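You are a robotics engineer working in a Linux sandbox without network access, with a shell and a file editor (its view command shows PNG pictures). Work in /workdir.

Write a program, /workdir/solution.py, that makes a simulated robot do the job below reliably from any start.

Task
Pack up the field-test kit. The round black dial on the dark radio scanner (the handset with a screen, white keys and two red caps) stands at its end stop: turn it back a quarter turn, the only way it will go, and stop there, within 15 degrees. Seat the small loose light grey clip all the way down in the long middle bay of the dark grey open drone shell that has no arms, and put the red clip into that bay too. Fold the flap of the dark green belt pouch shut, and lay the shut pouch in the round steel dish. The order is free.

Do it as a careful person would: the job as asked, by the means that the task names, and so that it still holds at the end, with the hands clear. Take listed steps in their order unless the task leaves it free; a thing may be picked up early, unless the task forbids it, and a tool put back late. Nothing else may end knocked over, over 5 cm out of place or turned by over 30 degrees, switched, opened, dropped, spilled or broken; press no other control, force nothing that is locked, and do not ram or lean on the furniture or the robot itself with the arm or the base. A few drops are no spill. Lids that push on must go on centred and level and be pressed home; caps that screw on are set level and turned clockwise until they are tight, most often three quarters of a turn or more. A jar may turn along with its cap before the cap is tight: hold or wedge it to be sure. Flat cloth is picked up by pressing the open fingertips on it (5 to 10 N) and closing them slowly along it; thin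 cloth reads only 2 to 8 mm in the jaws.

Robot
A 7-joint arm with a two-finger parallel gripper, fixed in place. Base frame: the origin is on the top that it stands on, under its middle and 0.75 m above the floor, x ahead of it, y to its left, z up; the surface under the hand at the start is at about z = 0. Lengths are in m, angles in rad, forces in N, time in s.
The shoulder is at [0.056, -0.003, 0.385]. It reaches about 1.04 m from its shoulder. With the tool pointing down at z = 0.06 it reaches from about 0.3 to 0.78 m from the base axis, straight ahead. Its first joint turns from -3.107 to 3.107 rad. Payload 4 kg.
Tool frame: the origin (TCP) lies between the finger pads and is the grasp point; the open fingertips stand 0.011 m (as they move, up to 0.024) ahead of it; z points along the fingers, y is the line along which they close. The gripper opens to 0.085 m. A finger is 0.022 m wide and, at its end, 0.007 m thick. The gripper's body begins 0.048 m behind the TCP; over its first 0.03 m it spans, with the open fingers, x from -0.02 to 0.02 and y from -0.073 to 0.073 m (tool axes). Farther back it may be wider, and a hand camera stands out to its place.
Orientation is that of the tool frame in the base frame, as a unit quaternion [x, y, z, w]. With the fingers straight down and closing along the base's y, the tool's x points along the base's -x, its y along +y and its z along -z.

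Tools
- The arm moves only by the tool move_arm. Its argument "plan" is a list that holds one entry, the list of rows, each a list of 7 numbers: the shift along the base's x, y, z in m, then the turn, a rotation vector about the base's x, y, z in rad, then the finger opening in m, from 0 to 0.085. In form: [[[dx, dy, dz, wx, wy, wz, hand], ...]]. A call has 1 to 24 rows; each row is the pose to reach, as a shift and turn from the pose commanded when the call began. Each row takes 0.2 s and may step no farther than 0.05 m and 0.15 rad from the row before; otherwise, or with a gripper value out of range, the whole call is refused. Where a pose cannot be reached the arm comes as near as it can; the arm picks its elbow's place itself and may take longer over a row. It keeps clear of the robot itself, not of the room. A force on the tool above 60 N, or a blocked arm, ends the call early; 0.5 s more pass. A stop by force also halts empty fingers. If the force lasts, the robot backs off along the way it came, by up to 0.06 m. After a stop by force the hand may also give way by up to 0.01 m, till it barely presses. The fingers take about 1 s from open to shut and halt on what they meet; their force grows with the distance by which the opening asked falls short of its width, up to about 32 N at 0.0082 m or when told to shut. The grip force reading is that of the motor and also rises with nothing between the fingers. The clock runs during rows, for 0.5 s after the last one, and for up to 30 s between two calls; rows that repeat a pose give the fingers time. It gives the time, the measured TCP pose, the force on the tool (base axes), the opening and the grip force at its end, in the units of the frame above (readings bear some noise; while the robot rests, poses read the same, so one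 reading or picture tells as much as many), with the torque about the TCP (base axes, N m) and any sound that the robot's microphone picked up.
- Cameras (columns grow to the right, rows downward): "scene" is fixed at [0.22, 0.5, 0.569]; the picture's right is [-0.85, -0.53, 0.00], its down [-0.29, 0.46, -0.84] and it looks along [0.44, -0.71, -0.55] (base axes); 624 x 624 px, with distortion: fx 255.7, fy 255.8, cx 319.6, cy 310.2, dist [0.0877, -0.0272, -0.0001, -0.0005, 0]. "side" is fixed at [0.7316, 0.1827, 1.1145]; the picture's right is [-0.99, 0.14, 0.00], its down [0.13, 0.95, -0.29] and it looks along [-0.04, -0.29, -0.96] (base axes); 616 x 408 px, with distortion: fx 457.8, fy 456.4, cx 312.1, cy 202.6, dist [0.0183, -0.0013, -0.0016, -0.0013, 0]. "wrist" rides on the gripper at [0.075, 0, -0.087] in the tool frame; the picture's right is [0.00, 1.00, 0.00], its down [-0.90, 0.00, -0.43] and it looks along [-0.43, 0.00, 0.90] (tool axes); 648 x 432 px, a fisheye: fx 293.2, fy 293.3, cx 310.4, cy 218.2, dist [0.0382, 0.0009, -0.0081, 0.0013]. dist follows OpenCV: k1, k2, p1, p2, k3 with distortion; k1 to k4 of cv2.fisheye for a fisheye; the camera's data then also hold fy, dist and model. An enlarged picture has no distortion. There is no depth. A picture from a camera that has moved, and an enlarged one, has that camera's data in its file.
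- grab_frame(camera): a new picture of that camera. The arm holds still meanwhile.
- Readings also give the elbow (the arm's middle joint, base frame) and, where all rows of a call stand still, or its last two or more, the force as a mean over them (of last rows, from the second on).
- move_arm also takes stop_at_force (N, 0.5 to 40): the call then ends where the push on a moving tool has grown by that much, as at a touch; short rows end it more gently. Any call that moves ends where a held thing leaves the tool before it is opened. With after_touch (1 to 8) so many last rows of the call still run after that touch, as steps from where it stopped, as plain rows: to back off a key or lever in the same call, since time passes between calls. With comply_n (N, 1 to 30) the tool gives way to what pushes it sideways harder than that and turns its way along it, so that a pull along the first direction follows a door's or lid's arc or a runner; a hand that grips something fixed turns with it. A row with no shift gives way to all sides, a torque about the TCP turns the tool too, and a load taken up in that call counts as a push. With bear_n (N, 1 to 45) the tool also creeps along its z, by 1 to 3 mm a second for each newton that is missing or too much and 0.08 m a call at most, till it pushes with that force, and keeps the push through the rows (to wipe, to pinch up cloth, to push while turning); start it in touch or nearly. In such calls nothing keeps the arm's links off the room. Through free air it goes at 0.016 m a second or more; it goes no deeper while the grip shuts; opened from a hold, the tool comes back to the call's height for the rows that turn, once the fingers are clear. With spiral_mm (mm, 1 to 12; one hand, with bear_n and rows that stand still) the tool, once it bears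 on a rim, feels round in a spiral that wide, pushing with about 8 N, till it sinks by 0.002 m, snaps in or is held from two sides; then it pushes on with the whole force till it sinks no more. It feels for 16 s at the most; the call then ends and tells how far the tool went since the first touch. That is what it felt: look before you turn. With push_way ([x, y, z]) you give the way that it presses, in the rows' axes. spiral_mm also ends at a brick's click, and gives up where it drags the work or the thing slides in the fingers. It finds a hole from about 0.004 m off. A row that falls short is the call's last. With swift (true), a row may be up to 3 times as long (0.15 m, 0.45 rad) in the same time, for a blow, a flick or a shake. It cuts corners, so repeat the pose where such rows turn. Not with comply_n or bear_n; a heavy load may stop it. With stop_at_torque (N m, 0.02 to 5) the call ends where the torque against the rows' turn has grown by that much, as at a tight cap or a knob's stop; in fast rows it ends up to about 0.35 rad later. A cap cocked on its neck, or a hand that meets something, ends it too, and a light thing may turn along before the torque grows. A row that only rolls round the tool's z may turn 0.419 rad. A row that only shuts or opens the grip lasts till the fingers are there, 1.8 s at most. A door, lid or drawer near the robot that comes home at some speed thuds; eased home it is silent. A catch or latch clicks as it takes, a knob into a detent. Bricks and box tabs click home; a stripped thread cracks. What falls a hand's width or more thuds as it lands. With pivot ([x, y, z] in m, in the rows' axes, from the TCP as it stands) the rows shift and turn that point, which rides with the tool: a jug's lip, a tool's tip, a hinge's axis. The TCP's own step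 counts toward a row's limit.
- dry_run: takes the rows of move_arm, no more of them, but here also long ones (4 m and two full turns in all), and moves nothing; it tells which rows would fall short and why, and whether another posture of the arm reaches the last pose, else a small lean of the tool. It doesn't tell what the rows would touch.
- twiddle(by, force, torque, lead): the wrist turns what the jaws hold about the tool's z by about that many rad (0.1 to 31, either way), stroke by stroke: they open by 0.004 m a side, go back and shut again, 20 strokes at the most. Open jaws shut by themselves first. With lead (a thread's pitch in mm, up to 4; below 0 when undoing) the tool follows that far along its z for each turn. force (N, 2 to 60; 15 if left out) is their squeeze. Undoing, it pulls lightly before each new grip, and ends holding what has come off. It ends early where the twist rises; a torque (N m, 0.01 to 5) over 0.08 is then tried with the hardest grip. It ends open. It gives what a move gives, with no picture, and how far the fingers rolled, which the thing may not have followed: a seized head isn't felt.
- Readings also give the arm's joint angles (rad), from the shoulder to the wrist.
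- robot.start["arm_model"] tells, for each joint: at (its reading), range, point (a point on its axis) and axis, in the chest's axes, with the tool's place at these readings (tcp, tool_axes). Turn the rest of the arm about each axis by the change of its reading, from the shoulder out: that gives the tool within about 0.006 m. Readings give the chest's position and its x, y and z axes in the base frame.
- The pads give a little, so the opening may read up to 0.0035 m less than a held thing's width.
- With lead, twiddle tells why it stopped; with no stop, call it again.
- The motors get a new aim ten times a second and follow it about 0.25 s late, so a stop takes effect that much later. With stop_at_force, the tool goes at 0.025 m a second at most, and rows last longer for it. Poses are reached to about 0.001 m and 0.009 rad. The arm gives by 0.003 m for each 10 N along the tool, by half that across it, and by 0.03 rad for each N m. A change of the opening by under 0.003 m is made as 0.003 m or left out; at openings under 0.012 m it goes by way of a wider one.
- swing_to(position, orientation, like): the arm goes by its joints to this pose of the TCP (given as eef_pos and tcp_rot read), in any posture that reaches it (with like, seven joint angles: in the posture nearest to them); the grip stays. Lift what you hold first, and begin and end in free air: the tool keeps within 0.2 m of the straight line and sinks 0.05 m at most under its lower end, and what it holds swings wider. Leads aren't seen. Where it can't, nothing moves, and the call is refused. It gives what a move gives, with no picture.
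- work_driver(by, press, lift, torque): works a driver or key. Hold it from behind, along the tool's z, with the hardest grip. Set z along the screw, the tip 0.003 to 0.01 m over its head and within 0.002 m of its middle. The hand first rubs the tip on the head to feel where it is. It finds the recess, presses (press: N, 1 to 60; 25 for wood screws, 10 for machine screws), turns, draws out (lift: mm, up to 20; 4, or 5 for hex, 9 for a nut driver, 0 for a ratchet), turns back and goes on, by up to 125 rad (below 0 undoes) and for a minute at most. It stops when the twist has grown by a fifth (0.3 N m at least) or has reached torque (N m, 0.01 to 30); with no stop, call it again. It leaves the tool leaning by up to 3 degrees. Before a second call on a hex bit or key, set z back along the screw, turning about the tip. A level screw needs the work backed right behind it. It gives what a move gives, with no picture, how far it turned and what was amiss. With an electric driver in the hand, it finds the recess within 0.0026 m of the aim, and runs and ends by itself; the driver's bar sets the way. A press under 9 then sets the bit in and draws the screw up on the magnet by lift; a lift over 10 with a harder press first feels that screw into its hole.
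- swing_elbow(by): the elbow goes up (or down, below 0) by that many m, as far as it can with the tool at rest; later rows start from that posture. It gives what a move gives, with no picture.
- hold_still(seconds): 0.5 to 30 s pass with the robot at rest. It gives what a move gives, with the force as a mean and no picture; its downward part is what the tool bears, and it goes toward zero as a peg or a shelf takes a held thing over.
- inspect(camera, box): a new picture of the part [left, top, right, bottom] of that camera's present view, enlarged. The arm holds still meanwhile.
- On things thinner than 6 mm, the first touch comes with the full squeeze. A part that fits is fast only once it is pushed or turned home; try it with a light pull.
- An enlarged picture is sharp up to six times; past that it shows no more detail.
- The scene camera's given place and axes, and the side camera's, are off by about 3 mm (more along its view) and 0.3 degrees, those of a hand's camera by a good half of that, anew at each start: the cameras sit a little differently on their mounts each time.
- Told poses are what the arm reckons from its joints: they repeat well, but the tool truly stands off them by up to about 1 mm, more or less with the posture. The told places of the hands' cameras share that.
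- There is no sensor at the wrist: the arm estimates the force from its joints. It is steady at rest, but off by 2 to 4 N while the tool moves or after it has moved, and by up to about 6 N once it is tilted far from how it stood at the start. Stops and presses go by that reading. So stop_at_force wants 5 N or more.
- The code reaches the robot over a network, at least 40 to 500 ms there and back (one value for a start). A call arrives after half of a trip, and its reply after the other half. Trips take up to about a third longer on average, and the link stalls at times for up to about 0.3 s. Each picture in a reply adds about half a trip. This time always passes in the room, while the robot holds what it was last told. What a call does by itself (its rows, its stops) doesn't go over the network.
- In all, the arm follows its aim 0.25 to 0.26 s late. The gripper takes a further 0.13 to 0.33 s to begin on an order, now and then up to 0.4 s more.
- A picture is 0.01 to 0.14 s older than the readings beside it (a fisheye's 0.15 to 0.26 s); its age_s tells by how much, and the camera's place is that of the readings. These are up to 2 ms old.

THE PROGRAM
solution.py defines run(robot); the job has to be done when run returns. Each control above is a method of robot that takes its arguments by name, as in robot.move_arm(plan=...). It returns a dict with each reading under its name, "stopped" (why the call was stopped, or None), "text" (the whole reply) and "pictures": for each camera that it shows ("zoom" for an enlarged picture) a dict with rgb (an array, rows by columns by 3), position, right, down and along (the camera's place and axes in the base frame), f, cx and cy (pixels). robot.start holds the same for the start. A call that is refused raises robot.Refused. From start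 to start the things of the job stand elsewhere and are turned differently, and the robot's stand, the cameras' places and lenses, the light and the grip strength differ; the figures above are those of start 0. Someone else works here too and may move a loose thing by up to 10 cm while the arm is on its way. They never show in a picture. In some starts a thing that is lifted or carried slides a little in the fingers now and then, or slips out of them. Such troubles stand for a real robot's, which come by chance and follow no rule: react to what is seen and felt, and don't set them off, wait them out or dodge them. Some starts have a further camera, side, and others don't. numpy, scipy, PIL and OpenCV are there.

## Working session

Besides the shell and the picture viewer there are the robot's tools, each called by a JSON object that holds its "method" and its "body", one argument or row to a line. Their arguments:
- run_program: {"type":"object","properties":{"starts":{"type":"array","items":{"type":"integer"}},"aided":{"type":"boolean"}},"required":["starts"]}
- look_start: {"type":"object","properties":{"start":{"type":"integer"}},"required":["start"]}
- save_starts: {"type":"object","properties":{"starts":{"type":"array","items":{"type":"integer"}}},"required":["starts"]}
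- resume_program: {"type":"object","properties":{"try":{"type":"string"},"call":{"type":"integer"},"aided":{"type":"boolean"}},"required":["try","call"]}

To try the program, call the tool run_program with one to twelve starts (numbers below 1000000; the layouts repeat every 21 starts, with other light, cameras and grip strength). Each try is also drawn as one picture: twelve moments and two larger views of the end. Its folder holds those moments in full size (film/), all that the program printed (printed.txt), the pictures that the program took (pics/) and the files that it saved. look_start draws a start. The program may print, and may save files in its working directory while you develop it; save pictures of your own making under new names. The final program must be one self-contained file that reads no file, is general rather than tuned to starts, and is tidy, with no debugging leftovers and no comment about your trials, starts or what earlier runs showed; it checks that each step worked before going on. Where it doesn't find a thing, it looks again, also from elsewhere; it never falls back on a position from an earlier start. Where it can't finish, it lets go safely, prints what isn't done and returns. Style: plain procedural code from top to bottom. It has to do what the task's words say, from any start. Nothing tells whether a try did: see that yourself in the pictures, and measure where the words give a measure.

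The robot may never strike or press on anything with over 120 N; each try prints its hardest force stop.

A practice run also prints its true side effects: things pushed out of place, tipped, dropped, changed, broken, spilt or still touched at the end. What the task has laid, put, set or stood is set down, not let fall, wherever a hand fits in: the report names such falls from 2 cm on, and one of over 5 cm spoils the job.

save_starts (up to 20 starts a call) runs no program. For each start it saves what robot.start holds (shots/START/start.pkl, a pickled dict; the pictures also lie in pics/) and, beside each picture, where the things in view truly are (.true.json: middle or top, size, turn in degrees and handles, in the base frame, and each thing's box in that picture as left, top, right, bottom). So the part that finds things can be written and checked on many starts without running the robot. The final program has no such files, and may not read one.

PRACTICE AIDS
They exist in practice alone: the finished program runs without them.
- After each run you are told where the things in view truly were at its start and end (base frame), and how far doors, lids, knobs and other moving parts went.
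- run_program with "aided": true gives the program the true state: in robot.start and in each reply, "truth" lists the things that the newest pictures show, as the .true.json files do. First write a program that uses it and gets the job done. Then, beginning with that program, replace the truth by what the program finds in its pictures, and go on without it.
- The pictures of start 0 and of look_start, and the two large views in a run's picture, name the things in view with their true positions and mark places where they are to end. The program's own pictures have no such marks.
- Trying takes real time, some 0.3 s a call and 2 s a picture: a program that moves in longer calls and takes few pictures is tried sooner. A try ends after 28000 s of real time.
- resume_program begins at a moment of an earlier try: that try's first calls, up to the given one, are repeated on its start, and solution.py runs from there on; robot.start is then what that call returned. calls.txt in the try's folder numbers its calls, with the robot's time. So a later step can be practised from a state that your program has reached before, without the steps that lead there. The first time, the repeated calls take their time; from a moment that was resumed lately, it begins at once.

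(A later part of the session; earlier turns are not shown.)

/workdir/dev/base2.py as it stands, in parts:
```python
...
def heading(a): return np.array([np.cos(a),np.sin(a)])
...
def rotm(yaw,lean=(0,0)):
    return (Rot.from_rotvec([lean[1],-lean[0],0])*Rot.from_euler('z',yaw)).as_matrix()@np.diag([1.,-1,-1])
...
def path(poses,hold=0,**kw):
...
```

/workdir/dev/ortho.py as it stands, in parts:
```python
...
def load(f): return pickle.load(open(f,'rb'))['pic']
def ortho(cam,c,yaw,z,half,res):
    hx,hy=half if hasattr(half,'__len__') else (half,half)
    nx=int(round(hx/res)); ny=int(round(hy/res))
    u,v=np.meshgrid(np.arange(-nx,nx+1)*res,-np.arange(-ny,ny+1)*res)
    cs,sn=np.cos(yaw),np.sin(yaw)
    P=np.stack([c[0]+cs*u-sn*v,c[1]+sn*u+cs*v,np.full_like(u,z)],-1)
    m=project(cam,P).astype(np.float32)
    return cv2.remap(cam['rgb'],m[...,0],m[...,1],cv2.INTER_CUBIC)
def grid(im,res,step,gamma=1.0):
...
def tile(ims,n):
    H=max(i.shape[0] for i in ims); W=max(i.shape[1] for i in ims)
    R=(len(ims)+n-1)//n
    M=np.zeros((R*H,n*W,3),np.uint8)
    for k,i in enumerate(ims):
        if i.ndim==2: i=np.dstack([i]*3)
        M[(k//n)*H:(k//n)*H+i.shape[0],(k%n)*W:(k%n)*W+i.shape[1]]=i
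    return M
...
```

View /workdir/dev/m1.png

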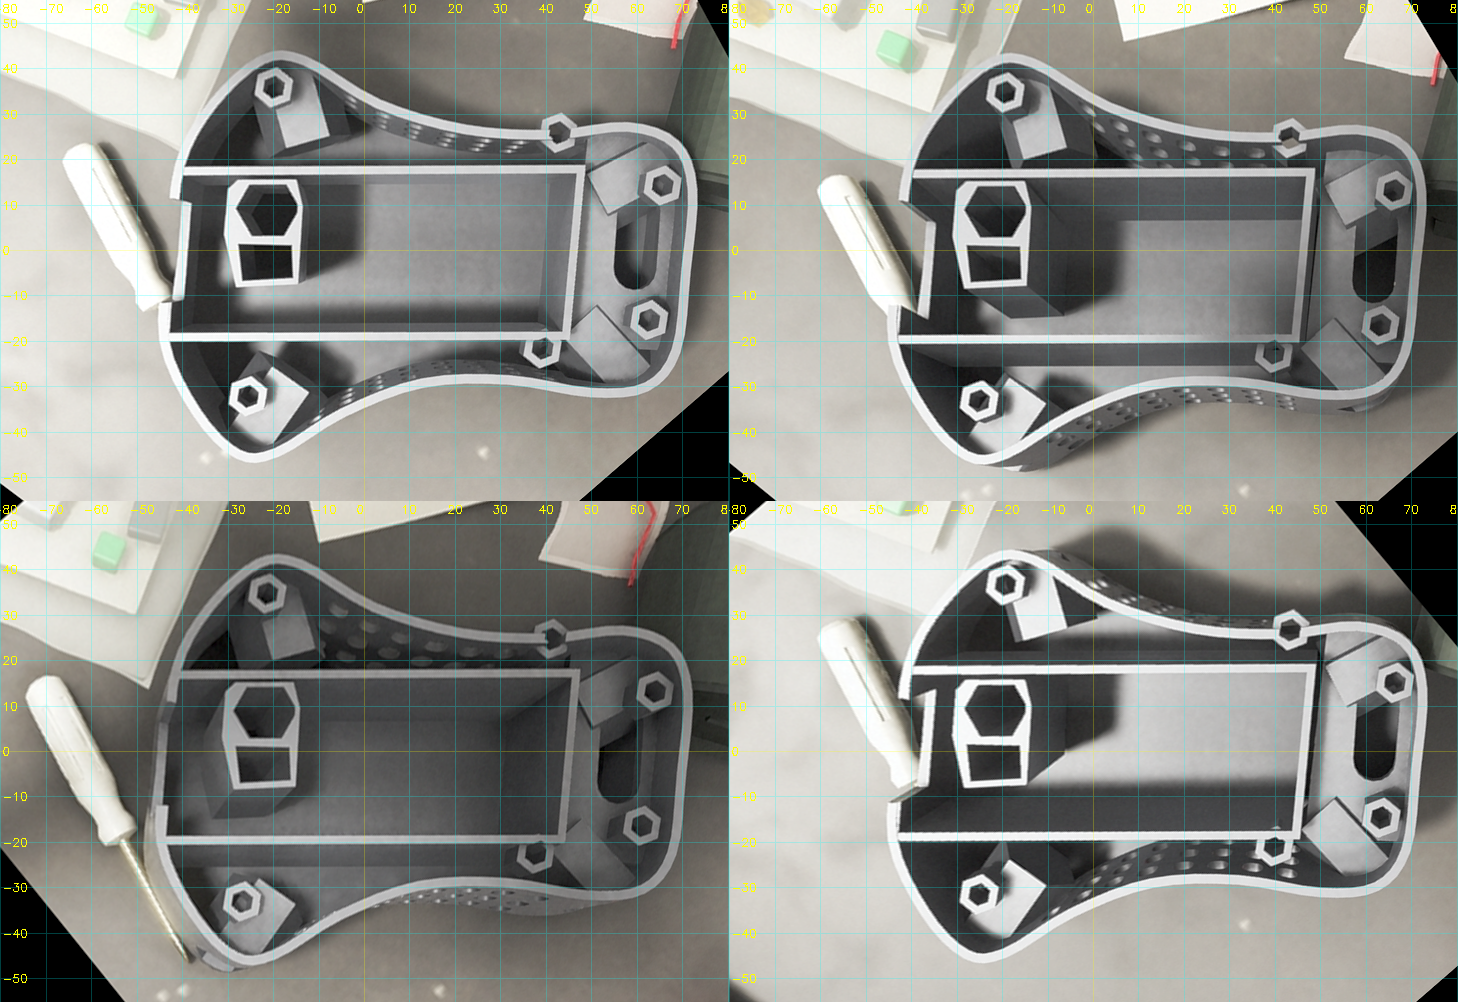

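View /workdir/dev/m2.png

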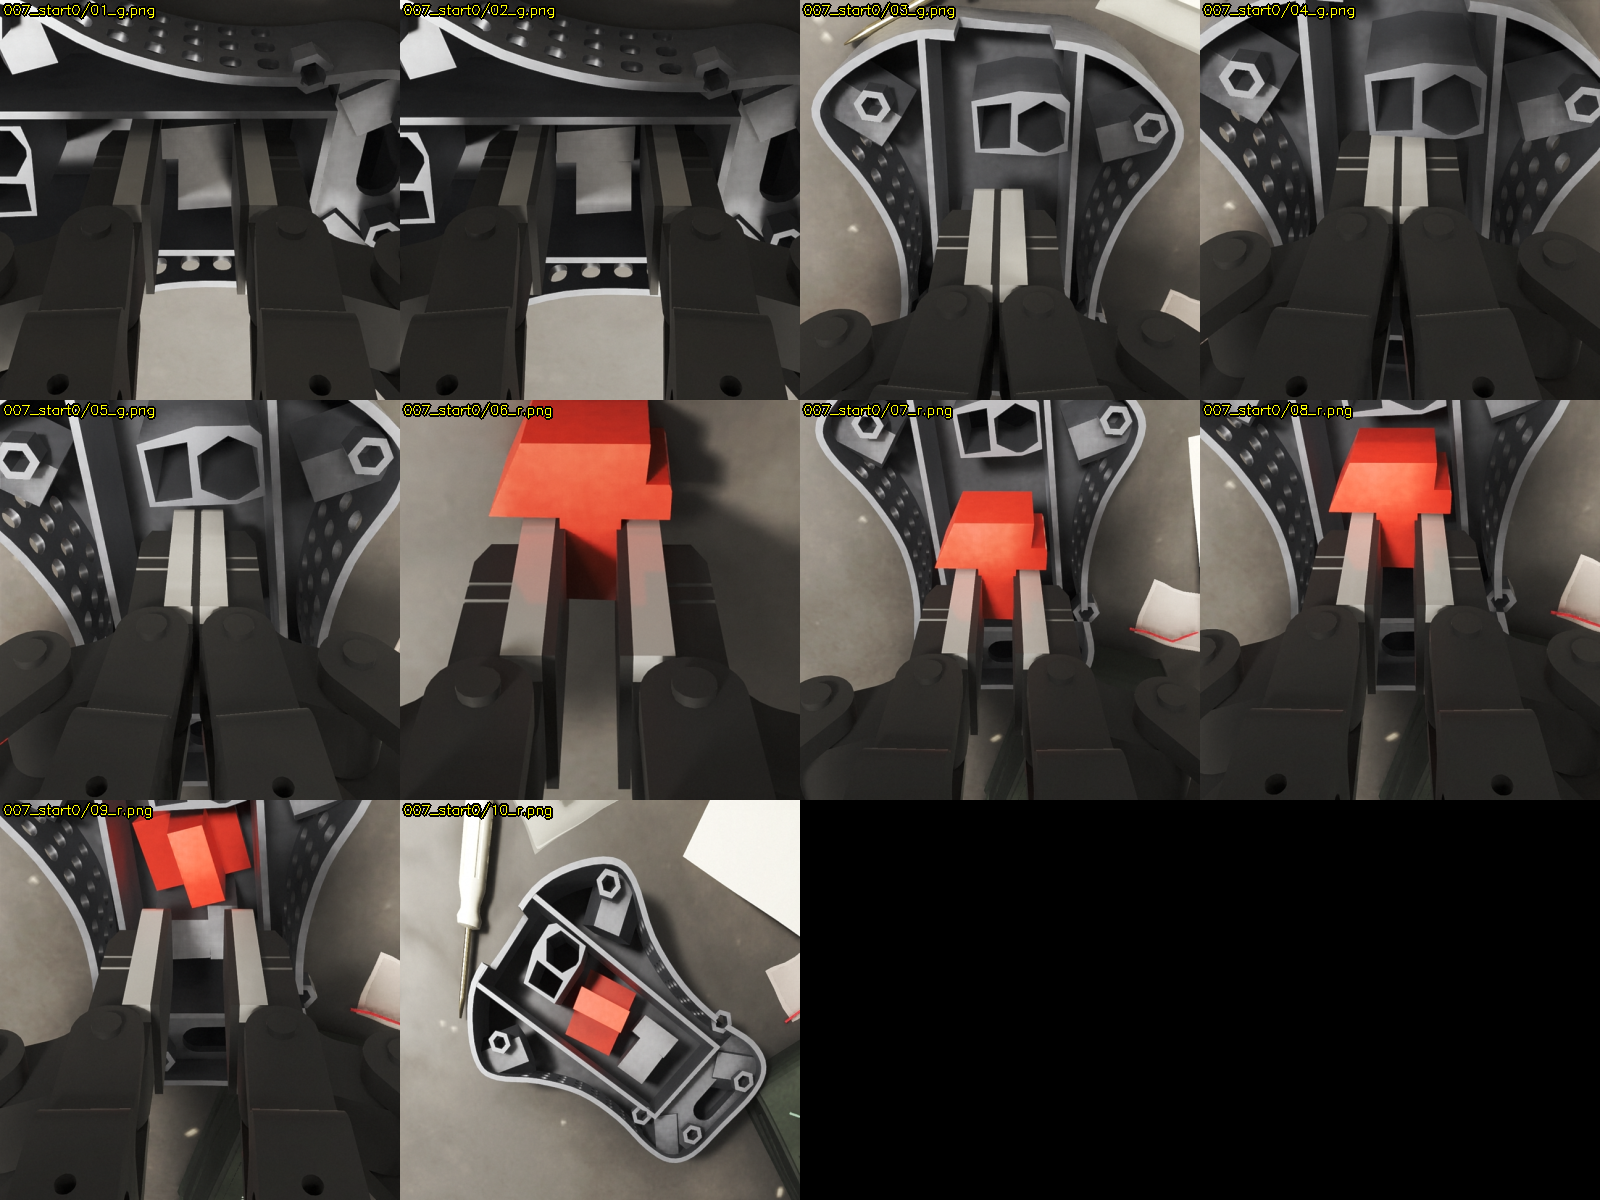

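```bash
cd /workdir && cat > dev/lay.py <<'E'
import pickle, json, glob, numpy as np
def things(s):
    T={}
    for f in glob.glob(f'/workdir/shots/{s}/pics/*.true.json'):
        for t in json.load(open(f))['things']: T[t['name']]=t
    return T
def start(s): return pickle.load(open(f'/workdir/shots/{s}/start.pkl','rb'))
def ctr(t): return np.array(t.get('centre',t.get('top')))
if __name__=='__main__':
  for s in list(range(21))+[21,22,34]:
    st=start(s); T=things(s)
    b=T['spare shell bay']; a=np.radians(b['yaw']); R=np.array([[np.cos(a),np.sin(a)],[-np.sin(a),np.cos(a)]])
    k=T.get('printed socket block')
    def pol(n):
        if n not in T: return '-'
        c=ctr(T[n]); return f"{np.hypot(c[0]-.06,c[1]):.2f}@{np.degrees(np.arctan2(c[1],c[0]-.06)):.0f}"
    print(s,np.round(st['eef_pos'],2),np.round(st['joint angles'],1),'blk',k and np.round(R@(ctr(k)-ctr(b))[:2]*1000),'bay',pol('spare shell bay'),b['yaw'],'dial',pol('scanner tuning dial'),'pouch',pol('nylon belt pouch'),T['nylon belt pouch']['yaw'],'dish',pol('steel parts dish'),'g',pol('grey printed clip'),'r',pol('red printed clip'))
  for n,t in things(0).items(): print(n,ctr(t),t.get('size'),t.get('yaw'))
E
python3 dev/lay.py
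```

```text
0 [ 0.28 -0.36  0.29] [-1.   0.4  0.1  1.8 -0.   1.  -2.1] blk None bay 0.59@-6 -131.0 dial 0.82@-17 pouch 0.55@-19 -146.0 dish 0.98@4 g 0.44@-3 r 0.48@-11
1 [ 0.41 -0.31  0.32] [-0.6  0.4  0.2  1.6 -0.1  1.1 -2.3] blk None bay 0.54@-7 -131.0 dial 0.77@-18 pouch 0.51@-20 -146.0 dish 0.97@-5 g 0.42@5 r 0.41@12
2 [ 0.46 -0.31  0.32] [-0.6  0.5  0.2  1.4 -0.1  1.2 -2.4] blk None bay 0.59@-6 -131.0 dial 0.82@-17 pouch 0.55@-19 -146.0 dish 0.95@3 g 0.48@-8 r 0.46@-0
3 [ 0.34 -0.37  0.27] [-0.9  0.5  0.1  1.6 -0.   1.  -2.2] blk None bay 0.59@-6 -131.0 dial 0.82@-17 pouch 0.49@-18 84.0 dish 0.97@-2 g 0.50@13 r 0.47@-2
4 [0.41 0.28 0.27] [ 0.5  0.5 -0.2  1.7  0.1  0.9  2.4] blk None bay 0.59@-6 -131.0 dial 0.82@-17 pouch 0.55@-19 -146.0 dish 0.95@-10 g 0.50@13 r 0.47@-3
5 [0.46 0.02 0.34] [-0.8  0.6 -1.3  1.7  0.6  1.3  2.5] blk [-23.   4.] bay 0.59@-6 -131.0 dial 0.82@-17 pouch 0.55@-19 -146.0 dish 0.93@-2 g 0.44@3 r 0.47@-11
6 [ 0.27 -0.37  0.28] [-1.   0.4  0.1  1.8 -0.   1.  -2. ] blk None bay 0.64@-6 -131.0 dial 0.87@-16 pouch 0.60@-17 -146.0 dish 0.95@-1 g 0.51@12 r 0.51@-3
7 [0.47 0.27 0.35] [ 0.3  0.5 -0.4  1.4  0.2  1.3  2.4] blk None bay 0.54@-7 -131.0 dial 0.77@-18 pouch 0.44@-21 84.0 dish 0.91@-6 g 0.45@-7 r 0.42@16
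8 [0.41 0.09 0.25] [-0.4  0.5 -0.8  2.   0.5  0.9  2.4] blk [-23.   4.] bay 0.59@-6 -131.0 dial 0.82@-17 pouch 0.50@-24 -102.0 dish 0.97@5 g 0.45@5 r 0.44@-2
9 [ 0.49 -0.24  0.34] [-0.2  0.5  0.4  1.4 -0.2  1.2 -2.4] blk None bay 0.59@-6 -131.0 dial 0.82@-17 pouch 0.51@-24 -91.0 dish 0.91@2 g 0.49@-13 r 0.44@1
10 [0.54 0.07 0.28] [-0.4  0.8 -1.   1.5  0.7  1.2  2.4] blk [-23.   4.] bay 0.59@-6 -131.0 dial 0.82@-17 pouch 0.52@-21 1.0 dish 0.91@-2 g 0.46@-15 r 0.46@-3
11 [0.58 0.15 0.25] [-0.1  0.8 -0.7  1.4  0.5  1.1  2.5] blk [-23.   4.] bay 0.54@-7 -131.0 dial 0.77@-18 pouch 0.41@-14 -99.0 dish 0.87@2 g 0.40@17 r 0.40@-1
12 [0.49 0.08 0.35] [-0.5  0.5 -1.   1.6  0.5  1.3  2.5] blk [-23.   4.] bay 0.59@-6 -131.0 dial 0.82@-17 pouch 0.55@-19 -146.0 dish 0.95@4 g 0.48@3 r 0.49@12
13 [ 0.3  -0.35  0.35] [-0.9  0.3  0.1  1.7 -0.   1.2 -2.1] blk [-24.   4.] bay 0.61@-55 -176.0 dial 0.85@-64 pouch 0.55@-72 -91.0 dish 0.95@-47 g 0.50@-52 r 0.50@-58
14 [0.54 0.06 0.26] [-0.4  0.8 -0.9  1.6  0.7  1.1  2.5] blk [-23.   4.] bay 0.59@-6 -131.0 dial 0.82@-17 pouch 0.55@-19 -146.0 dish 0.94@2 g 0.46@-18 r 0.49@-8
15 [ 0.49 -0.23  0.35] [-0.2  0.5  0.5  1.4 -0.2  1.3 -2.4] blk None bay 0.54@-7 -131.0 dial 0.77@-18 pouch 0.49@-22 -2.0 dish 0.86@-3 g 0.41@-4 r 0.42@-16
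16 [ 0.58 -0.14  0.24] [ 0.1  0.8  0.7  1.4 -0.5  1.1 -2.5] blk [-23.   4.] bay 0.59@-6 -131.0 dial 0.82@-17 pouch 0.51@-20 3.0 dish 0.95@4 g 0.44@10 r 0.53@-26
17 [ 0.49 -0.23  0.34] [-0.1  0.5  0.6  1.5 -0.3  1.3 -2.4] blk None bay 0.54@-7 -131.0 dial 0.77@-18 pouch 0.51@-20 -146.0 dish 0.93@-11 g 0.40@11 r 0.43@-10
18 [ 0.51 -0.18  0.27] [ 0.   0.6  0.6  1.6 -0.4  1.1 -2.4] blk None bay 0.54@-7 -131.0 dial 0.77@-18 pouch 0.51@-20 -146.0 dish 0.89@2 g 0.44@6 r 0.41@-1
19 [ 0.32 -0.37  0.26] [-0.9  0.5  0.1  1.7 -0.   0.9 -2.1] blk None bay 0.59@-6 -131.0 dial 0.82@-17 pouch 0.55@-19 -146.0 dish 0.93@3 g 0.44@6 r 0.48@-10
20 [ 0.31 -0.44  0.3 ] [-1.   0.6  0.1  1.4 -0.   1.1 -2.1] blk [-24.   4.] bay 0.61@-55 -176.0 dial 0.85@-64 pouch 0.56@-71 -127.0 dish 0.96@-58 g 0.48@-48 r 0.51@-59
21 [ 0.26 -0.38  0.32] [-1.   0.4  0.1  1.7 -0.   1.1 -2. ] blk None bay 0.59@-6 -131.0 dial 0.82@-17 pouch 0.55@-19 -146.0 dish 0.98@4 g 0.44@-3 r 0.48@-11
22 [0.38 0.18 0.25] [ 0.1  0.4 -0.6  2.   0.3  0.8  2.4] blk [-23.   4.] bay 0.54@-7 -131.0 dial 0.77@-18 pouch 0.51@-20 -146.0 dish 0.97@-5 g 0.42@5 r 0.41@12
34 [ 0.41 -0.36  0.34] [-0.8  0.5  0.1  1.4 -0.   1.2 -2.3] blk [-24.   4.] bay 0.61@-55 -176.0 dial 0.85@-64 pouch 0.55@-72 -91.0 dish 0.95@-47 g 0.50@-52 r 0.50@-58
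scanner tuning dial [ 0.847 -0.235  0.034] None None
grey printed clip [ 0.499 -0.023  0.01 ] [0.027, 0.027, 0.019] -84.0
spare shell bay [ 0.647 -0.063  0.002] [0.096, 0.032] -131.0
red printed clip [ 0.526 -0.094  0.011] [0.03, 0.026, 0.021] 156.0
pouch flap [ 0.522 -0.218  0.019] None None
nylon belt pouch [ 0.585 -0.176  0.016] [0.099, 0.048, 0.033] -146.0
steel parts dish [1.037 0.067 0.021] [0.15, 0.146, 0.042] 139.0
desktop computer [ 0.237 -0.473  0.341] [0.49, 0.14, 0.405] -178.0
computer power button [ 0.171 -0.435  0.147] None None
monitor riser [ 0.237 -0.453  0.069] [0.419, 0.21, 0.138] -178.0
earbud case lid [ 0.21  -0.405  0.066] None None
earbud case [ 0.188 -0.406  0.066] [0.029, 0.052, 0.021] -178.0
lid [ 0.493 -0.379  0.099] [0.024, 0.024, 0.016] 155.0
pocket notebook [ 0.459 -0.399  0.072] [0.016, 0.094, 0.143] -178.0
f eight key [ 0.278 -0.31   0.01 ] None None
f seven key [ 0.296 -0.309  0.01 ] None None
```

```bash
cd /workdir && cat > dev/kin.py <<'E'
import numpy as np
from scipy.spatial.transform import Rotation as Rot
def fk(model,chest,q):
    R=np.eye(3); t=np.zeros(3); pts=[]
    for a,p,q0,qi in zip(model['axis'],model['point'],model['at'],q):
        a=np.array(a); p=np.array(p)
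        pts.append(R@p+t+chest)
        Ri=Rot.from_rotvec(a/np.linalg.norm(a)*(qi-q0)).as_matrix()
        t=t+R@(p-Ri@p); R=R@Ri
    return R@np.array(model['tcp'])+t+chest, R@np.array(model['tool_axes']).T, np.array(pts)
def posture(p,R):
    w=p-R[:,2]*0.3095-np.array([0.06,0,0.385])
    j1=np.arctan2(w[1],w[0]); d=min(np.linalg.norm(w),0.733)
    j4=np.arccos((d*d-0.4208**2-0.3143**2)/(2*0.4208*0.3143))
    j2=np.arctan2(np.hypot(w[0],w[1]),w[2])-np.arctan2(0.3143*np.sin(j4),0.4208+0.3143*np.cos(j4))
    a,b,c=(Rot.from_euler('ZY',[j1,j2+j4]).inv()*Rot.from_matrix(R)).as_euler('ZYZ')
    wrap=lambda x:(x+np.pi)%(2*np.pi)-np.pi
    opts=[(wrap(-a),b,wrap(np.pi-c)),(wrap(np.pi-a),-b,wrap(-c))]
    return np.array([j1,j2,0,j4,*min(opts,key=lambda o:abs(o[0]))])
if __name__=='__main__':
    import sys; sys.path.insert(0,'/workdir/dev')
    from base2 import rotm,heading
    from lay import start
    np.set_printoptions(precision=2,suppress=True)
    st=start(0); m=st['arm_model']; ch=np.array(st['chest position'])
    def show(n,p,R):
        q=posture(np.array(p),R); pp,RR,pts=fk(m,ch,q)
        print(n,q,'err',np.round((pp-p)*1000),np.degrees(Rot.from_matrix(RR@R.T).magnitude()).round(1),'elbow',pts[3],'wrist',pts[5]); return q
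    b=np.radians(-10)
    qs=show('survey',[0.06+0.42*np.cos(b),0.42*np.sin(b),0.42],rotm(b,heading(b)*np.radians(35)))
    for h in (-91,-20,0,34,80):
        h=np.radians(h); q0=show('pouch',[0.55,-0.18,0.1],rotm(h,heading(h)*np.radians(52)))
        q1=posture(np.array([0.99,0.06,0.1]),rotm(0.06,heading(0.06)*np.radians(52)))
        print('   ',[ (fk(m,ch,q0+(q1-q0)*t)[0].round(2).tolist(),round(np.degrees(np.arccos(-fk(m,ch,q0+(q1-q0)*t)[1][2,2])))) for t in np.linspace(0,1,6)])
    show('dish',[0.99,0.06,0.05],rotm(0.06,heading(0.06)*np.radians(52)))
    for a in (-22.5,0,22.5):
        h=np.radians(-16+a); show('dial',[0.89,-0.235,0.05],rotm(h,heading(h)*np.radians(38)))
    for s in range(40):
        st=start(s); q0=np.array(st['joint angles']); m=st['arm_model']
        ys=[];zs=[]
        for t in np.linspace(0,1,30):
            p,R,pts=fk(m,ch,q0+(qs-q0)*t); ys.append(min((p+R@np.array(o))[1] for o in ([0.1,0,-0.1],[0,0.075,-0.05],[0,-0.075,-0.05]))); zs.append(p[2])
        print(s,round(ys[0],2),round(min(ys),2),round(zs[0],2),round(min(zs),2),end=' | ')
E
python3 dev/kin.py
```

```text
survey [-0.17 -0.1   0.    2.1   0.    0.53  0.  ] err [ 0.  1. -0.] 0.0 elbow [0.02 0.   0.8 ] wrist [ 0.3  -0.04  0.67]
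pouch [ 0.13  1.09  0.    1.64  1.15  1.02 -2.66] err [-1.  1. -0.] 0.0 elbow [0.43 0.04 0.58] wrist [0.55 0.06 0.29]
    [([0.55, -0.18, 0.1], 52), ([0.61, -0.12, 0.04], 37), ([0.69, -0.06, -0.0], 25), ([0.79, 0.0, -0.0], 23), ([0.9, 0.04, 0.03], 35), ([0.99, 0.06, 0.1], 52)]
pouch [-0.35  1.06  0.    2.37  0.   -1.19  0.  ] err [ 0.  1. -0.] 0.0 elbow [ 0.4  -0.13  0.59] wrist [ 0.32 -0.1   0.29]
    [([0.55, -0.18, 0.1], 52), ([0.66, -0.16, 0.06], 52), ([0.76, -0.13, 0.04], 52), ([0.86, -0.08, 0.04], 52), ([0.94, -0.01, 0.06], 52), ([0.99, 0.06, 0.1], 52)]
pouch [-0.63  1.04  0.    2.29  0.56 -1.06  0.12] err [ 0.  1. -0.] 0.0 elbow [ 0.35 -0.22  0.6 ] wrist [ 0.31 -0.18  0.29]
    [([0.55, -0.18, 0.1], 52), ([0.65, -0.2, 0.06], 50), ([0.75, -0.19, 0.04], 50), ([0.85, -0.14, 0.05], 51), ([0.94, -0.06, 0.07], 52), ([0.99, 0.06, 0.1], 52)]
pouch [-0.83  1.04  0.    1.89 -1.55  0.89  2.88] err [ 1.  0. -0.] 0.0 elbow [ 0.3  -0.27  0.6 ] wrist [ 0.35 -0.32  0.29]
    [([0.55, -0.18, 0.1], 52), ([0.59, -0.15, 0.04], 40), ([0.65, -0.15, -0.0], 28), ([0.76, -0.13, -0.01], 24), ([0.88, -0.07, 0.02], 35), ([0.99, 0.06, 0.1], 52)]
pouch [-0.75  1.25  0.    1.14 -0.73  1.42  2.52] err [ 1.  1. -0.] 0.0 elbow [ 0.35 -0.28  0.52] wrist [ 0.51 -0.42  0.29]
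    [([0.55, -0.18, 0.1], 52), ([0.61, -0.18, 0.03], 34), ([0.69, -0.18, -0.0], 19), ([0.8, -0.14, -0.0], 19), ([0.91, -0.07, 0.03], 34), ([0.99, 0.06, 0.1], 52)]
dish [ 0.07  1.52  0.    0.6   0.04  0.11 -0.05] err [-0.  1. -0.] 0.0 elbow [0.48 0.02 0.4 ] wrist [0.75 0.05 0.24]
dial [-0.17  1.42  0.    0.66  0.61  0.55 -0.95] err [-0.  1. -0.] 0.0 elbow [ 0.47 -0.08  0.45] wrist [ 0.74 -0.12  0.29]
dial [-0.27  1.37  0.    0.8   0.01  0.31 -0.01] err [ 0.  1. -0.] 0.0 elbow [ 0.45 -0.12  0.47] wrist [ 0.71 -0.18  0.29]
dial [-0.38  1.42  0.    0.66 -0.61  0.54  0.94] err [ 0.  1. -0.] 0.0 elbow [ 0.44 -0.16  0.45] wrist [ 0.7  -0.26  0.29]
0 -0.44 -0.44 0.29 0.29 | 1 -0.38 -0.38 0.32 0.32 | 2 -0.39 -0.39 0.32 0.32 | 3 -0.45 -0.45 0.27 0.27 | 4 0.2 -0.14 0.27 0.27 | 5 -0.05 -0.14 0.34 0.32 | 6 -0.45 -0.45 0.28 0.28 | 7 0.19 -0.14 0.35 0.35 | 8 0.02 -0.14 0.25 0.25 | 9 -0.31 -0.31 0.34 0.34 | 10 -0.01 -0.14 0.28 0.28 | 11 0.07 -0.14 0.25 0.25 | 12 0.0 -0.14 0.35 0.34 | 13 -0.43 -0.43 0.35 0.35 | 14 -0.02 -0.14 0.26 0.26 | 15 -0.31 -0.31 0.35 0.35 | 16 -0.22 -0.22 0.24 0.24 | 17 -0.3 -0.3 0.34 0.34 | 18 -0.26 -0.26 0.27 0.27 | 19 -0.44 -0.44 0.26 0.26 | 20 -0.52 -0.52 0.3 0.3 | 21 -0.46 -0.46 0.32 0.32 | 22 0.1 -0.14 0.25 0.25 | 23 -0.02 -0.14 0.26 0.26 | 24 0.05 -0.14 0.25 0.25 | 25 -0.28 -0.28 0.29 0.29 | 26 0.1 -0.14 0.26 0.26 | 27 -0.36 -0.36 0.35 0.35 | 28 0.07 -0.14 0.28 0.28 | 29 -0.31 -0.31 0.25 0.25 | 30 -0.15 -0.18 0.31 0.31 | 31 -0.13 -0.18 0.26 0.26 | 32 0.11 -0.14 0.28 0.28 | 33 -0.03 -0.14 0.26 0.26 | 34 -0.44 -0.44 0.34 0.34 | 35 -0.4 -0.4 0.29 0.29 | 36 0.17 -0.14 0.32 0.32 | 37 -0.35 -0.35 0.35 0.35 | 38 -0.45 -0.45 0.27 0.27 | 39 -0.43 -0.43 0.29 0.29 | 
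```

```bash
cd /workdir && df -h . | tail -1; du -sh runs/007_start0 shots; ls runs/007_start0/pics | head -8; cat runs/007_start0/pics/$(ls runs/007_start0/pics | grep json | sed -n 5p); echo; cat runs/007_start0/calls.txt | head -8; tail -30 runs/005_start0/printed.txt | cut -c1-400
```

```text
/dev/vda        252G  1.8G   80G   3% /
54M	runs/007_start0
161M	shots
000_scene.json
000_scene.png
000_side.json
000_side.png
000_wrist.json
000_wrist.png
014_zoom.json
014_zoom.png
{"position": [0.6905, -0.126, 0.122], "right": [-0.6551, -0.7555, -0.0015], "down": [-0.6826, 0.591, 0.4298], "along": [-0.3238, 0.2826, -0.9029], "f": 882.2, "cx": 329.0, "cy": 108.2, "age_s": 0.228}
1 2.7 s move_arm
2 7.9 s move_arm
3 9.3 s move_arm
4 11.3 s move_arm
5 13.5 s move_arm
6 15.2 s move_arm
7 16.8 s move_arm
8 18.0 s move_arm
gripper_force: 18.5
joint angles: [-0.7, 1.436, -0.82, 0.963, 0.897, 0.414, 0.108]
elbow: [0.374, -0.274, 0.446]
joints allow a turn about the tool's z of: [4.363, -3.142]
chest position: [-0.0002, 0.0001, 0.3847]
chest axes: [[1.0, 0.0, 0.0], [0.0, 1.0, 0.0], [0.0, 0.0, 1.0]]
{'name': 'scanner tuning dial', 'centre': [0.847, -0.234, 0.034], 'handles': [[0.847, -0.234, 0.035]], 'moves': 'turns', 'axis': [0.0, 0.0, -1.0], 'pivot': [0.847, -0.234, 0.026], 'now': 135.0, 'shut_open': [0.0, 180.0]} {'name': 'radio scanner', 'centre': [0.807, -0.238, 0.013], 'size': [0.113, 0.071, 0.026], 'yaw': -135.0, 'tilt': 0, 'foot_top_z': [0.0, 0.026]}
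grip 0.04 0.04 0.0 [1.4, 0.7, -0.4] 59.0 
move [ 0.8405 -0.2355  0.1056] y6 l38 err [-0.3 -0.2  0.3] -0.1 F [0.3, 1.0, -0.6] w 0.04 g 0.1 J [-0.72  1.36 -0.88  0.99  0.92  0.49  0.08] t 60.2  
grip 0.04 0.04 0.1 [0.6, 0.7, -0.4] 61.2 
move [ 0.8421 -0.231   0.1154] y-39 l38 err [0.1 0.9 0.5] -0.0 F [-0.6, -0.3, 0.8] w 0.04 g 0.0 J [-0.22  1.18 -0.1   1.01  0.88  0.49 -1.18] t 63.8  
move [ 0.8421 -0.231   0.0554] y-39 l38 err [-0.4 -1.  -0.6] 0.1 F [0.3, 1.4, 1.8] w 0.04 g 0.1 J [-0.19  1.29 -0.04  0.99  0.94  0.41 -1.28] t 66.8  
grip 0.016 0.022 18.5 [2.4, -0.2, 0.9] 70.1 
{'name': 'scanner tuning dial', 'centre': [0.845, -0.235, 0.034], 'handles': [[0.845, -0.235, 0.035]], 'moves': 'turns', 'axis': [0.0, 0.0, -1.0], 'pivot': [0.845, -0.235, 0.026], 'now': 134.0, 'shut_open': [0.0, 180.0]} {'name': 'radio scanner', 'centre': [0.805, -0.238, 0.013], 'size': [0.113, 0.071, 0.026], 'yaw': -137.0, 'tilt': 0, 'foot_top_z': [0.0, 0.026]}
clock: 74.4
eef_pos: [0.8411, -0.2336, 0.0555]
tcp_rot: [0.944, 0.048, 0.325, -0.016]
contact_force: [1.5, 3.5, 3.2]
ft_torque: [-0.25, 0.19, -0.27]
grip_width: 0.0216
gripper_force: 18.5
joint angles: [-0.717, 1.461, -0.892, 0.967, 1.025, 0.44, 0.037]
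elbow: [0.3701, -0.2799, 0.4361]
joints allow a turn about the tool's z of: [4.363, -3.142]
chest position: [-0.0002, 0.0001, 0.3847]
chest axes: [[1.0, 0.0, 0.0001], [0.0, 1.0, 0.0], [-0.0001, 0.0, 1.0]]
{'name': 'scanner tuning dial', 'centre': [0.845, -0.233, 0.034], 'handles': [[0.845, -0.233, 0.035]], 'moves': 'turns', 'axis': [0.0, 0.0, -1.0], 'pivot': [0.845, -0.233, 0.026], 'now': 91.0, 'shut_open': [0.0, 180.0]} {'name': 'radio scanner', 'centre': [0.805, -0.237, 0.013], 'size': [0.113, 0.071, 0.026], 'yaw': -135.0, 'tilt': 0, 'foot_top_z': [0.0, 0.026]}
grip 0.04 0.04 0.0 [1.8, 0.4, -1.7] 76.3 
move [ 0.841  -0.2345  0.1049] y6 l38 err [ 0.1 -0.6  0. ] -0.1 F [1.7, 0.7, -0.4] w 0.04 g 0.0 J [-0.74  1.39 -0.94  0.99  1.02  0.51  0.02] t 77.6  
{'name': 'scanner tuning dial', 'centre': [0.845, -0.233, 0.034], 'handles': [[0.845, -0.233, 0.035]], 'moves': 'turns', 'axis': [0.0, 0.0, -1.0], 'pivot': [0.845, -0.233, 0.026], 'now': 90.9, 'shut_open': [0.0, 180.0]} {'name': 'radio scanner', 'centre': [0.805, -0.237, 0.013], 'size': [0.113, 0.071, 0.026], 'yaw': -135.0, 'tilt': 0, 'foot_top_z': [0.0, 0.026]}
```

```bash
cd /workdir && python3 - <<'E'
import sys; sys.path.insert(0,'dev')
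from ortho import *
ims=[]
for f in ['17','18','19']:
    c=load(f'runs/004_start0/{f}_scan.pkl'); print(c['position'],c['along'],c['f'])
    ims.append(grid(ortho(c,(0.807,-0.238),np.radians(-136),0.026,(0.09,0.065),0.00025),0.00025,0.01,0.7))
for f in ['13','14','15']:
    c=load(f'runs/004_start0/{f}_pouch.pkl'); print(c['position'],c['along'],c['f'])
    ims.append(grid(ortho(c,(0.585,-0.176),np.radians(-146),0.031,(0.09,0.065),0.00025),0.00025,0.01,0.6))
cv2.imwrite('dev/m1.png',tile(ims,2))
E
```

```text
[ 0.7395 -0.2137  0.2003] [ 0.6885 -0.1998 -0.6971] 532.4
[ 0.7091 -0.1353  0.2008] [ 0.688  -0.193  -0.6995] 672.4
[ 0.6896 -0.2952  0.2004] [ 0.6881 -0.1934 -0.6993] 549.0
[ 0.5693 -0.1845  0.2307] [ 4.313e-01  8.000e-04 -9.022e-01] 554.2
[ 0.4895 -0.1863  0.2303] [ 0.4314  0.0037 -0.9021] 680.6
[ 0.5695 -0.0957  0.2314] [ 0.4309  0.0016 -0.9024] 459.1
```

View /workdir/dev/m1.png

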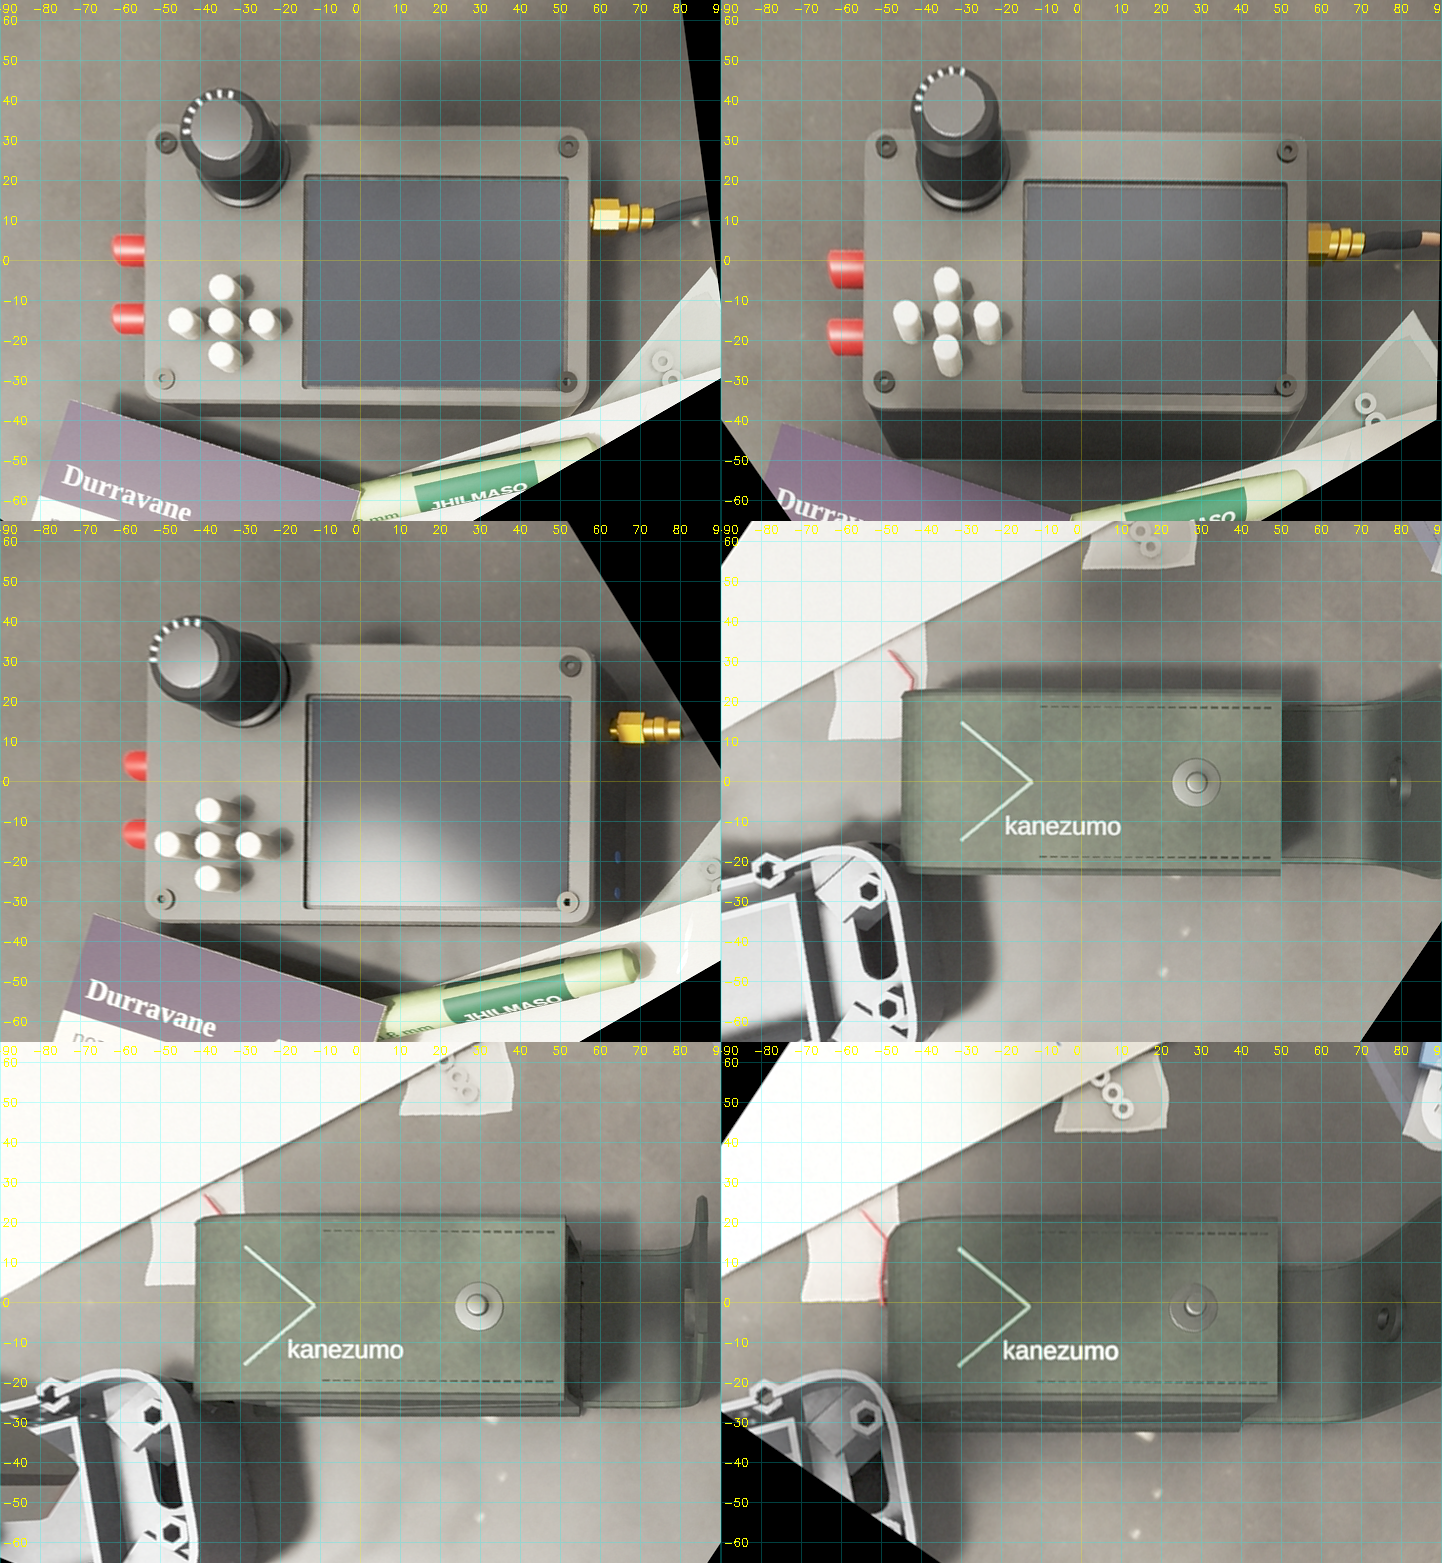

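```bash
cd /workdir && cat > dev/motion.py <<'E'
from types import SimpleNamespace

import cv2
import numpy as np
from scipy.optimize import least_squares, minimize
from scipy.spatial.transform import Rotation

MM = 0.001
DEG = np.pi / 180
SHOULDER = np.array([0.06, 0.0, 0.385])
UPPER_ARM, FOREARM, HAND = 0.4208, 0.3143, 0.3095
UPRIGHT = np.zeros(2)

arm = SimpleNamespace()


# ---------------------------------------------------------------- geometry

def heading(angle):
    return np.array([np.cos(angle), np.sin(angle)])


def turn(angle):
    return np.array([[np.cos(angle), -np.sin(angle)], [np.sin(angle), np.cos(angle)]])


def nearest(angle, reference=0.0, period=2 * np.pi):
    """The angle, give or take whole periods, that lies nearest to the reference."""
    return reference + (angle - reference + period / 2) % period - period / 2


def bearing(point):
    return np.arctan2(point[1] - SHOULDER[1], point[0] - SHOULDER[0])


def tool_axes(yaw, lean=UPRIGHT):
    """Yaw is the heading of the camera's side of the hand; the fingers point toward lean."""
    tilt = Rotation.from_rotvec([lean[1], -lean[0], 0])
    return (tilt * Rotation.from_euler("z", yaw)).as_matrix() @ np.diag([1.0, -1.0, -1.0])


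def tip_length(opening):
    """How far the fingertips stand ahead of the TCP."""
    return np.sqrt(0.0575 ** 2 - (opening / 2 - 0.0055) ** 2) - 0.033


def posture(position, axes):
    """Joint angles for a pose, with the elbow straight up and the wrist least twisted."""
    wrist = position - axes[:, 2] * HAND - SHOULDER
    span = min(np.linalg.norm(wrist), UPPER_ARM + FOREARM - 0.002)
    swivel = np.arctan2(wrist[1], wrist[0])
    elbow = np.arccos((span ** 2 - UPPER_ARM ** 2 - FOREARM ** 2) / (2 * UPPER_ARM * FOREARM))
    lift = np.arctan2(np.hypot(*wrist[:2]), wrist[2]) - np.arctan2(
        FOREARM * np.sin(elbow), UPPER_ARM + FOREARM * np.cos(elbow))
    forearm = Rotation.from_euler("ZY", [swivel, lift + elbow])
    a, b, c = (forearm.inv() * Rotation.from_matrix(axes)).as_euler("ZYZ")
    wrists = [(nearest(-a), b, nearest(np.pi - c)), (nearest(np.pi - a), -b, nearest(-c))]
    return [swivel, lift, 0.0, elbow, *min(wrists, key=lambda w: abs(w[0]) + abs(w[2]))]


# ---------------------------------------------------------------- moving

def read(reply):
    arm.reply = reply
    arm.position = np.array(reply["eef_pos"])
    arm.axes = Rotation.from_quat(reply["tcp_rot"]).as_matrix()
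    arm.width = reply["grip_width"]


def aim_where_it_stands():
    fingers = arm.axes[:, 2]
    across = np.hypot(*fingers[:2])
    lean = fingers[:2] / max(across, 1e-9) * np.arctan2(across, -fingers[2])
    side = Rotation.from_rotvec([-lean[1], lean[0], 0]).apply(arm.axes[:, 0])
    arm.aim = (arm.position, nearest(np.arctan2(side[1], side[0]), bearing(arm.position)), lean)


def follow(poses, **options):
    """Runs through (position, yaw, lean) poses; tells whether the last one was reached."""
    for first in range(0, len(poses), 24):
        part = poses[first:first + 24]
        back = tool_axes(*arm.aim[1:]).T
        rows = [[*(position - arm.aim[0]), *Rotation.from_matrix(tool_axes(yaw, lean) @ back).as_rotvec(), arm.opening]
                for position, yaw, lean in part]
        read(arm.robot.move_arm(plan=[np.array(rows).tolist()], **options))
        if arm.reply["stopped"] or np.linalg.norm(arm.position - part[-1][0]) > 6 * MM:
            aim_where_it_stands()
            return False
        arm.aim = part[-1]
    return True


def move(position=None, yaw=None, lean=None, step=0.035, **options):
    """A straight move; what is left out stays as it is."""
    begin = arm.aim
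    end = [old if new is None else np.asarray(new, float) for old, new in zip(begin, (position, yaw, lean))]
    angle = np.hypot(end[1] - begin[1], np.linalg.norm(end[2] - begin[2]))
    count = int(max(1, np.ceil(np.linalg.norm(end[0] - begin[0]) / step), np.ceil(angle / 0.14)))
    poses = [tuple(a + (b - a) * k / count for a, b in zip(begin, end)) for k in range(1, count + 1)]
    return follow(poses, **options)


def swing(position, yaw, lean=UPRIGHT):
    """A move by the joints through free air, which ends with the elbow up."""
    position, axes = np.asarray(position, float), tool_axes(yaw, lean)
    read(arm.robot.swing_to(position=position.tolist(), orientation=Rotation.from_matrix(axes).as_quat().tolist(),
                            like=[float(angle) for angle in posture(position, axes)]))
    aim_where_it_stands()


def set_fingers(opening):
    arm.opening = float(opening)
    read(arm.robot.move_arm(plan=[[[0, 0, 0, 0, 0, 0, arm.opening]]]))
    return arm.width


# ---------------------------------------------------------------- seeing

def project(view, points):
    """Pixels of points of the base frame in a picture."""
    offset = np.asarray(points, float) - view["position"]
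    x, y, z = offset @ view["right"], offset @ view["down"], offset @ view["along"]
    if view.get("model") == "fisheye":
        radius = np.hypot(x, y) + 1e-12
        angle = np.arctan2(radius, z)
        scale = angle * np.polyval([*view["dist"][3::-1], 1], angle ** 2) / radius
    else:
        scale = 1 / np.maximum(z, 1e-6)
    return np.stack([view["cx"] + view["f"] * x * scale, view["cy"] + view.get("fy", view["f"]) * y * scale], -1)


def hand_camera():
    """The hand camera's data for the pose that the arm has now."""
    start = arm.robot.start
    view = dict(start["pictures"]["wrist"])
    change = arm.axes @ Rotation.from_quat(start["tcp_rot"]).as_matrix().T
    view["position"] = arm.position + change @ (np.array(view["position"]) - start["eef_pos"])
    for axis in ("right", "down", "along"):
        view[axis] = change @ view[axis]
    return view


def picture(point, size):
    """An enlarged picture from the hand of a patch of that size round the point, or None if it is out of view."""
    view = hand_camera()
    height, width = view["rgb"].shape[:2]
    column, row = project(view, point)
    half = size / 2 / np.linalg.norm(point - view["position"]) * view["f"]
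    if not (0 < column < width and 0 < row < height):
        return None
    box = [max(0, column - half), max(0, row - half), min(width, column + half), min(height, row + half)]
    shot = dict(arm.robot.inspect(camera="wrist", box=[int(edge) for edge in box])["pictures"]["zoom"])
    shot["tool"] = arm.axes
    shot["position"] = shot["position"] + arm.axes @ arm.mount_error
    return shot


def begin(robot):
    arm.robot = robot
    arm.mount_error = np.zeros(3)
    arm.opening = 0.085
    read(robot.start)
    aim_where_it_stands()
    view = robot.start["pictures"]["wrist"]
    arm.camera = arm.axes.T @ (np.array(view["position"]) - arm.position)
E
cat > dev/collect.py <<'E'

import pickle, json
LOG=[]; TR={}
def keep(name,shot):
    if shot is None: return
    cv2.imwrite(f'c{len(LOG):02d}_{name}.png',shot['rgb'][:,:,::-1])
    LOG.append(dict(name=name,file=f'c{len(LOG):02d}_{name}.png',tcp=arm.position,**{k:v for k,v in shot.items() if k!='rgb'}))
def say(n): print(n,np.round(arm.position,4),np.round(np.degrees(arm.aim[1]),1),np.round(arm.reply['joint angles'],2),arm.reply['clock'],arm.reply['stopped'] or '')
def run(robot):
    begin(robot)
    ins=robot.inspect
    class W:
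        def __getattr__(s,k): return getattr(robot,k)
        def inspect(s,**k):
            r=ins(**k)
            for t in r.get('truth',[]): TR[t['name']]=t
            return r
    arm.robot=W()
    for t in robot.start['truth']: TR[t['name']]=t
    def ctr(n): t=TR[n]; return np.array(t.get('centre',t.get('top')))
    bay=ctr('spare shell bay')
    for k,b in enumerate([-10*DEG]+([-55*DEG] if bearing(bay)<-0.6 else [])):
        swing([*(SHOULDER[:2]+0.37*heading(b)),0.40],b,heading(b)*40*DEG); say('survey')
        for top in (0,150):
            for left in (90,240,390):
                s=dict(arm.robot.inspect(camera='wrist',box=[left,top,left+170,top+170])['pictures']['zoom']); s['tool']=arm.axes; keep(f'survey{k}',s)
    b=bearing(bay)
    for k,d in enumerate((0,-100,100)):
        if k==0: swing([*bay[:2],0.15],b)
        else: move(None,b+d*DEG)
        say('shell'); keep('shell',picture(np.r_[bay[:2],0.03],0.15))
    for n in ('grey printed clip','red printed clip'):
        c=ctr(n); b=bearing(c)
        move(np.r_[c[:2],0.2]-tool_axes(b)@arm.camera*[1,1,1]-[*(heading(b)*-0.03),0],b); say(n)
        keep(n.split()[0],picture(c,0.08))
        move([*c[:2],0.085],b+0.5); keep(n.split()[0]+'near',picture(c,0.07))
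        move([*c[:2],0.14])
    c=ctr('nylon belt pouch'); b=bearing(c)
    move([*c[:2],0.16],b); keep('pouch',picture(c+[0,0,0.015],0.2))
    for n,sz in (('radio scanner',0.17),('steel parts dish',0.24)):
        c=ctr(n); b=bearing(c); l=heading(b)*40*DEG
        r=min(np.hypot(*(c-SHOULDER)[:2])-0.01,0.84)
        swing([*(SHOULDER[:2]+r*heading(b)),0.16],b,l); say(n)
        keep(n.split()[-1],picture(c+[0,0,0.015],sz))
        if n=='radio scanner': keep('dial',picture(ctr('scanner tuning dial')+[0,0,0.008],0.05))
    pickle.dump((LOG,TR),open('log.pkl','wb'))
E
cat dev/motion.py dev/collect.py > solution.py
```

```text
(no output)
```

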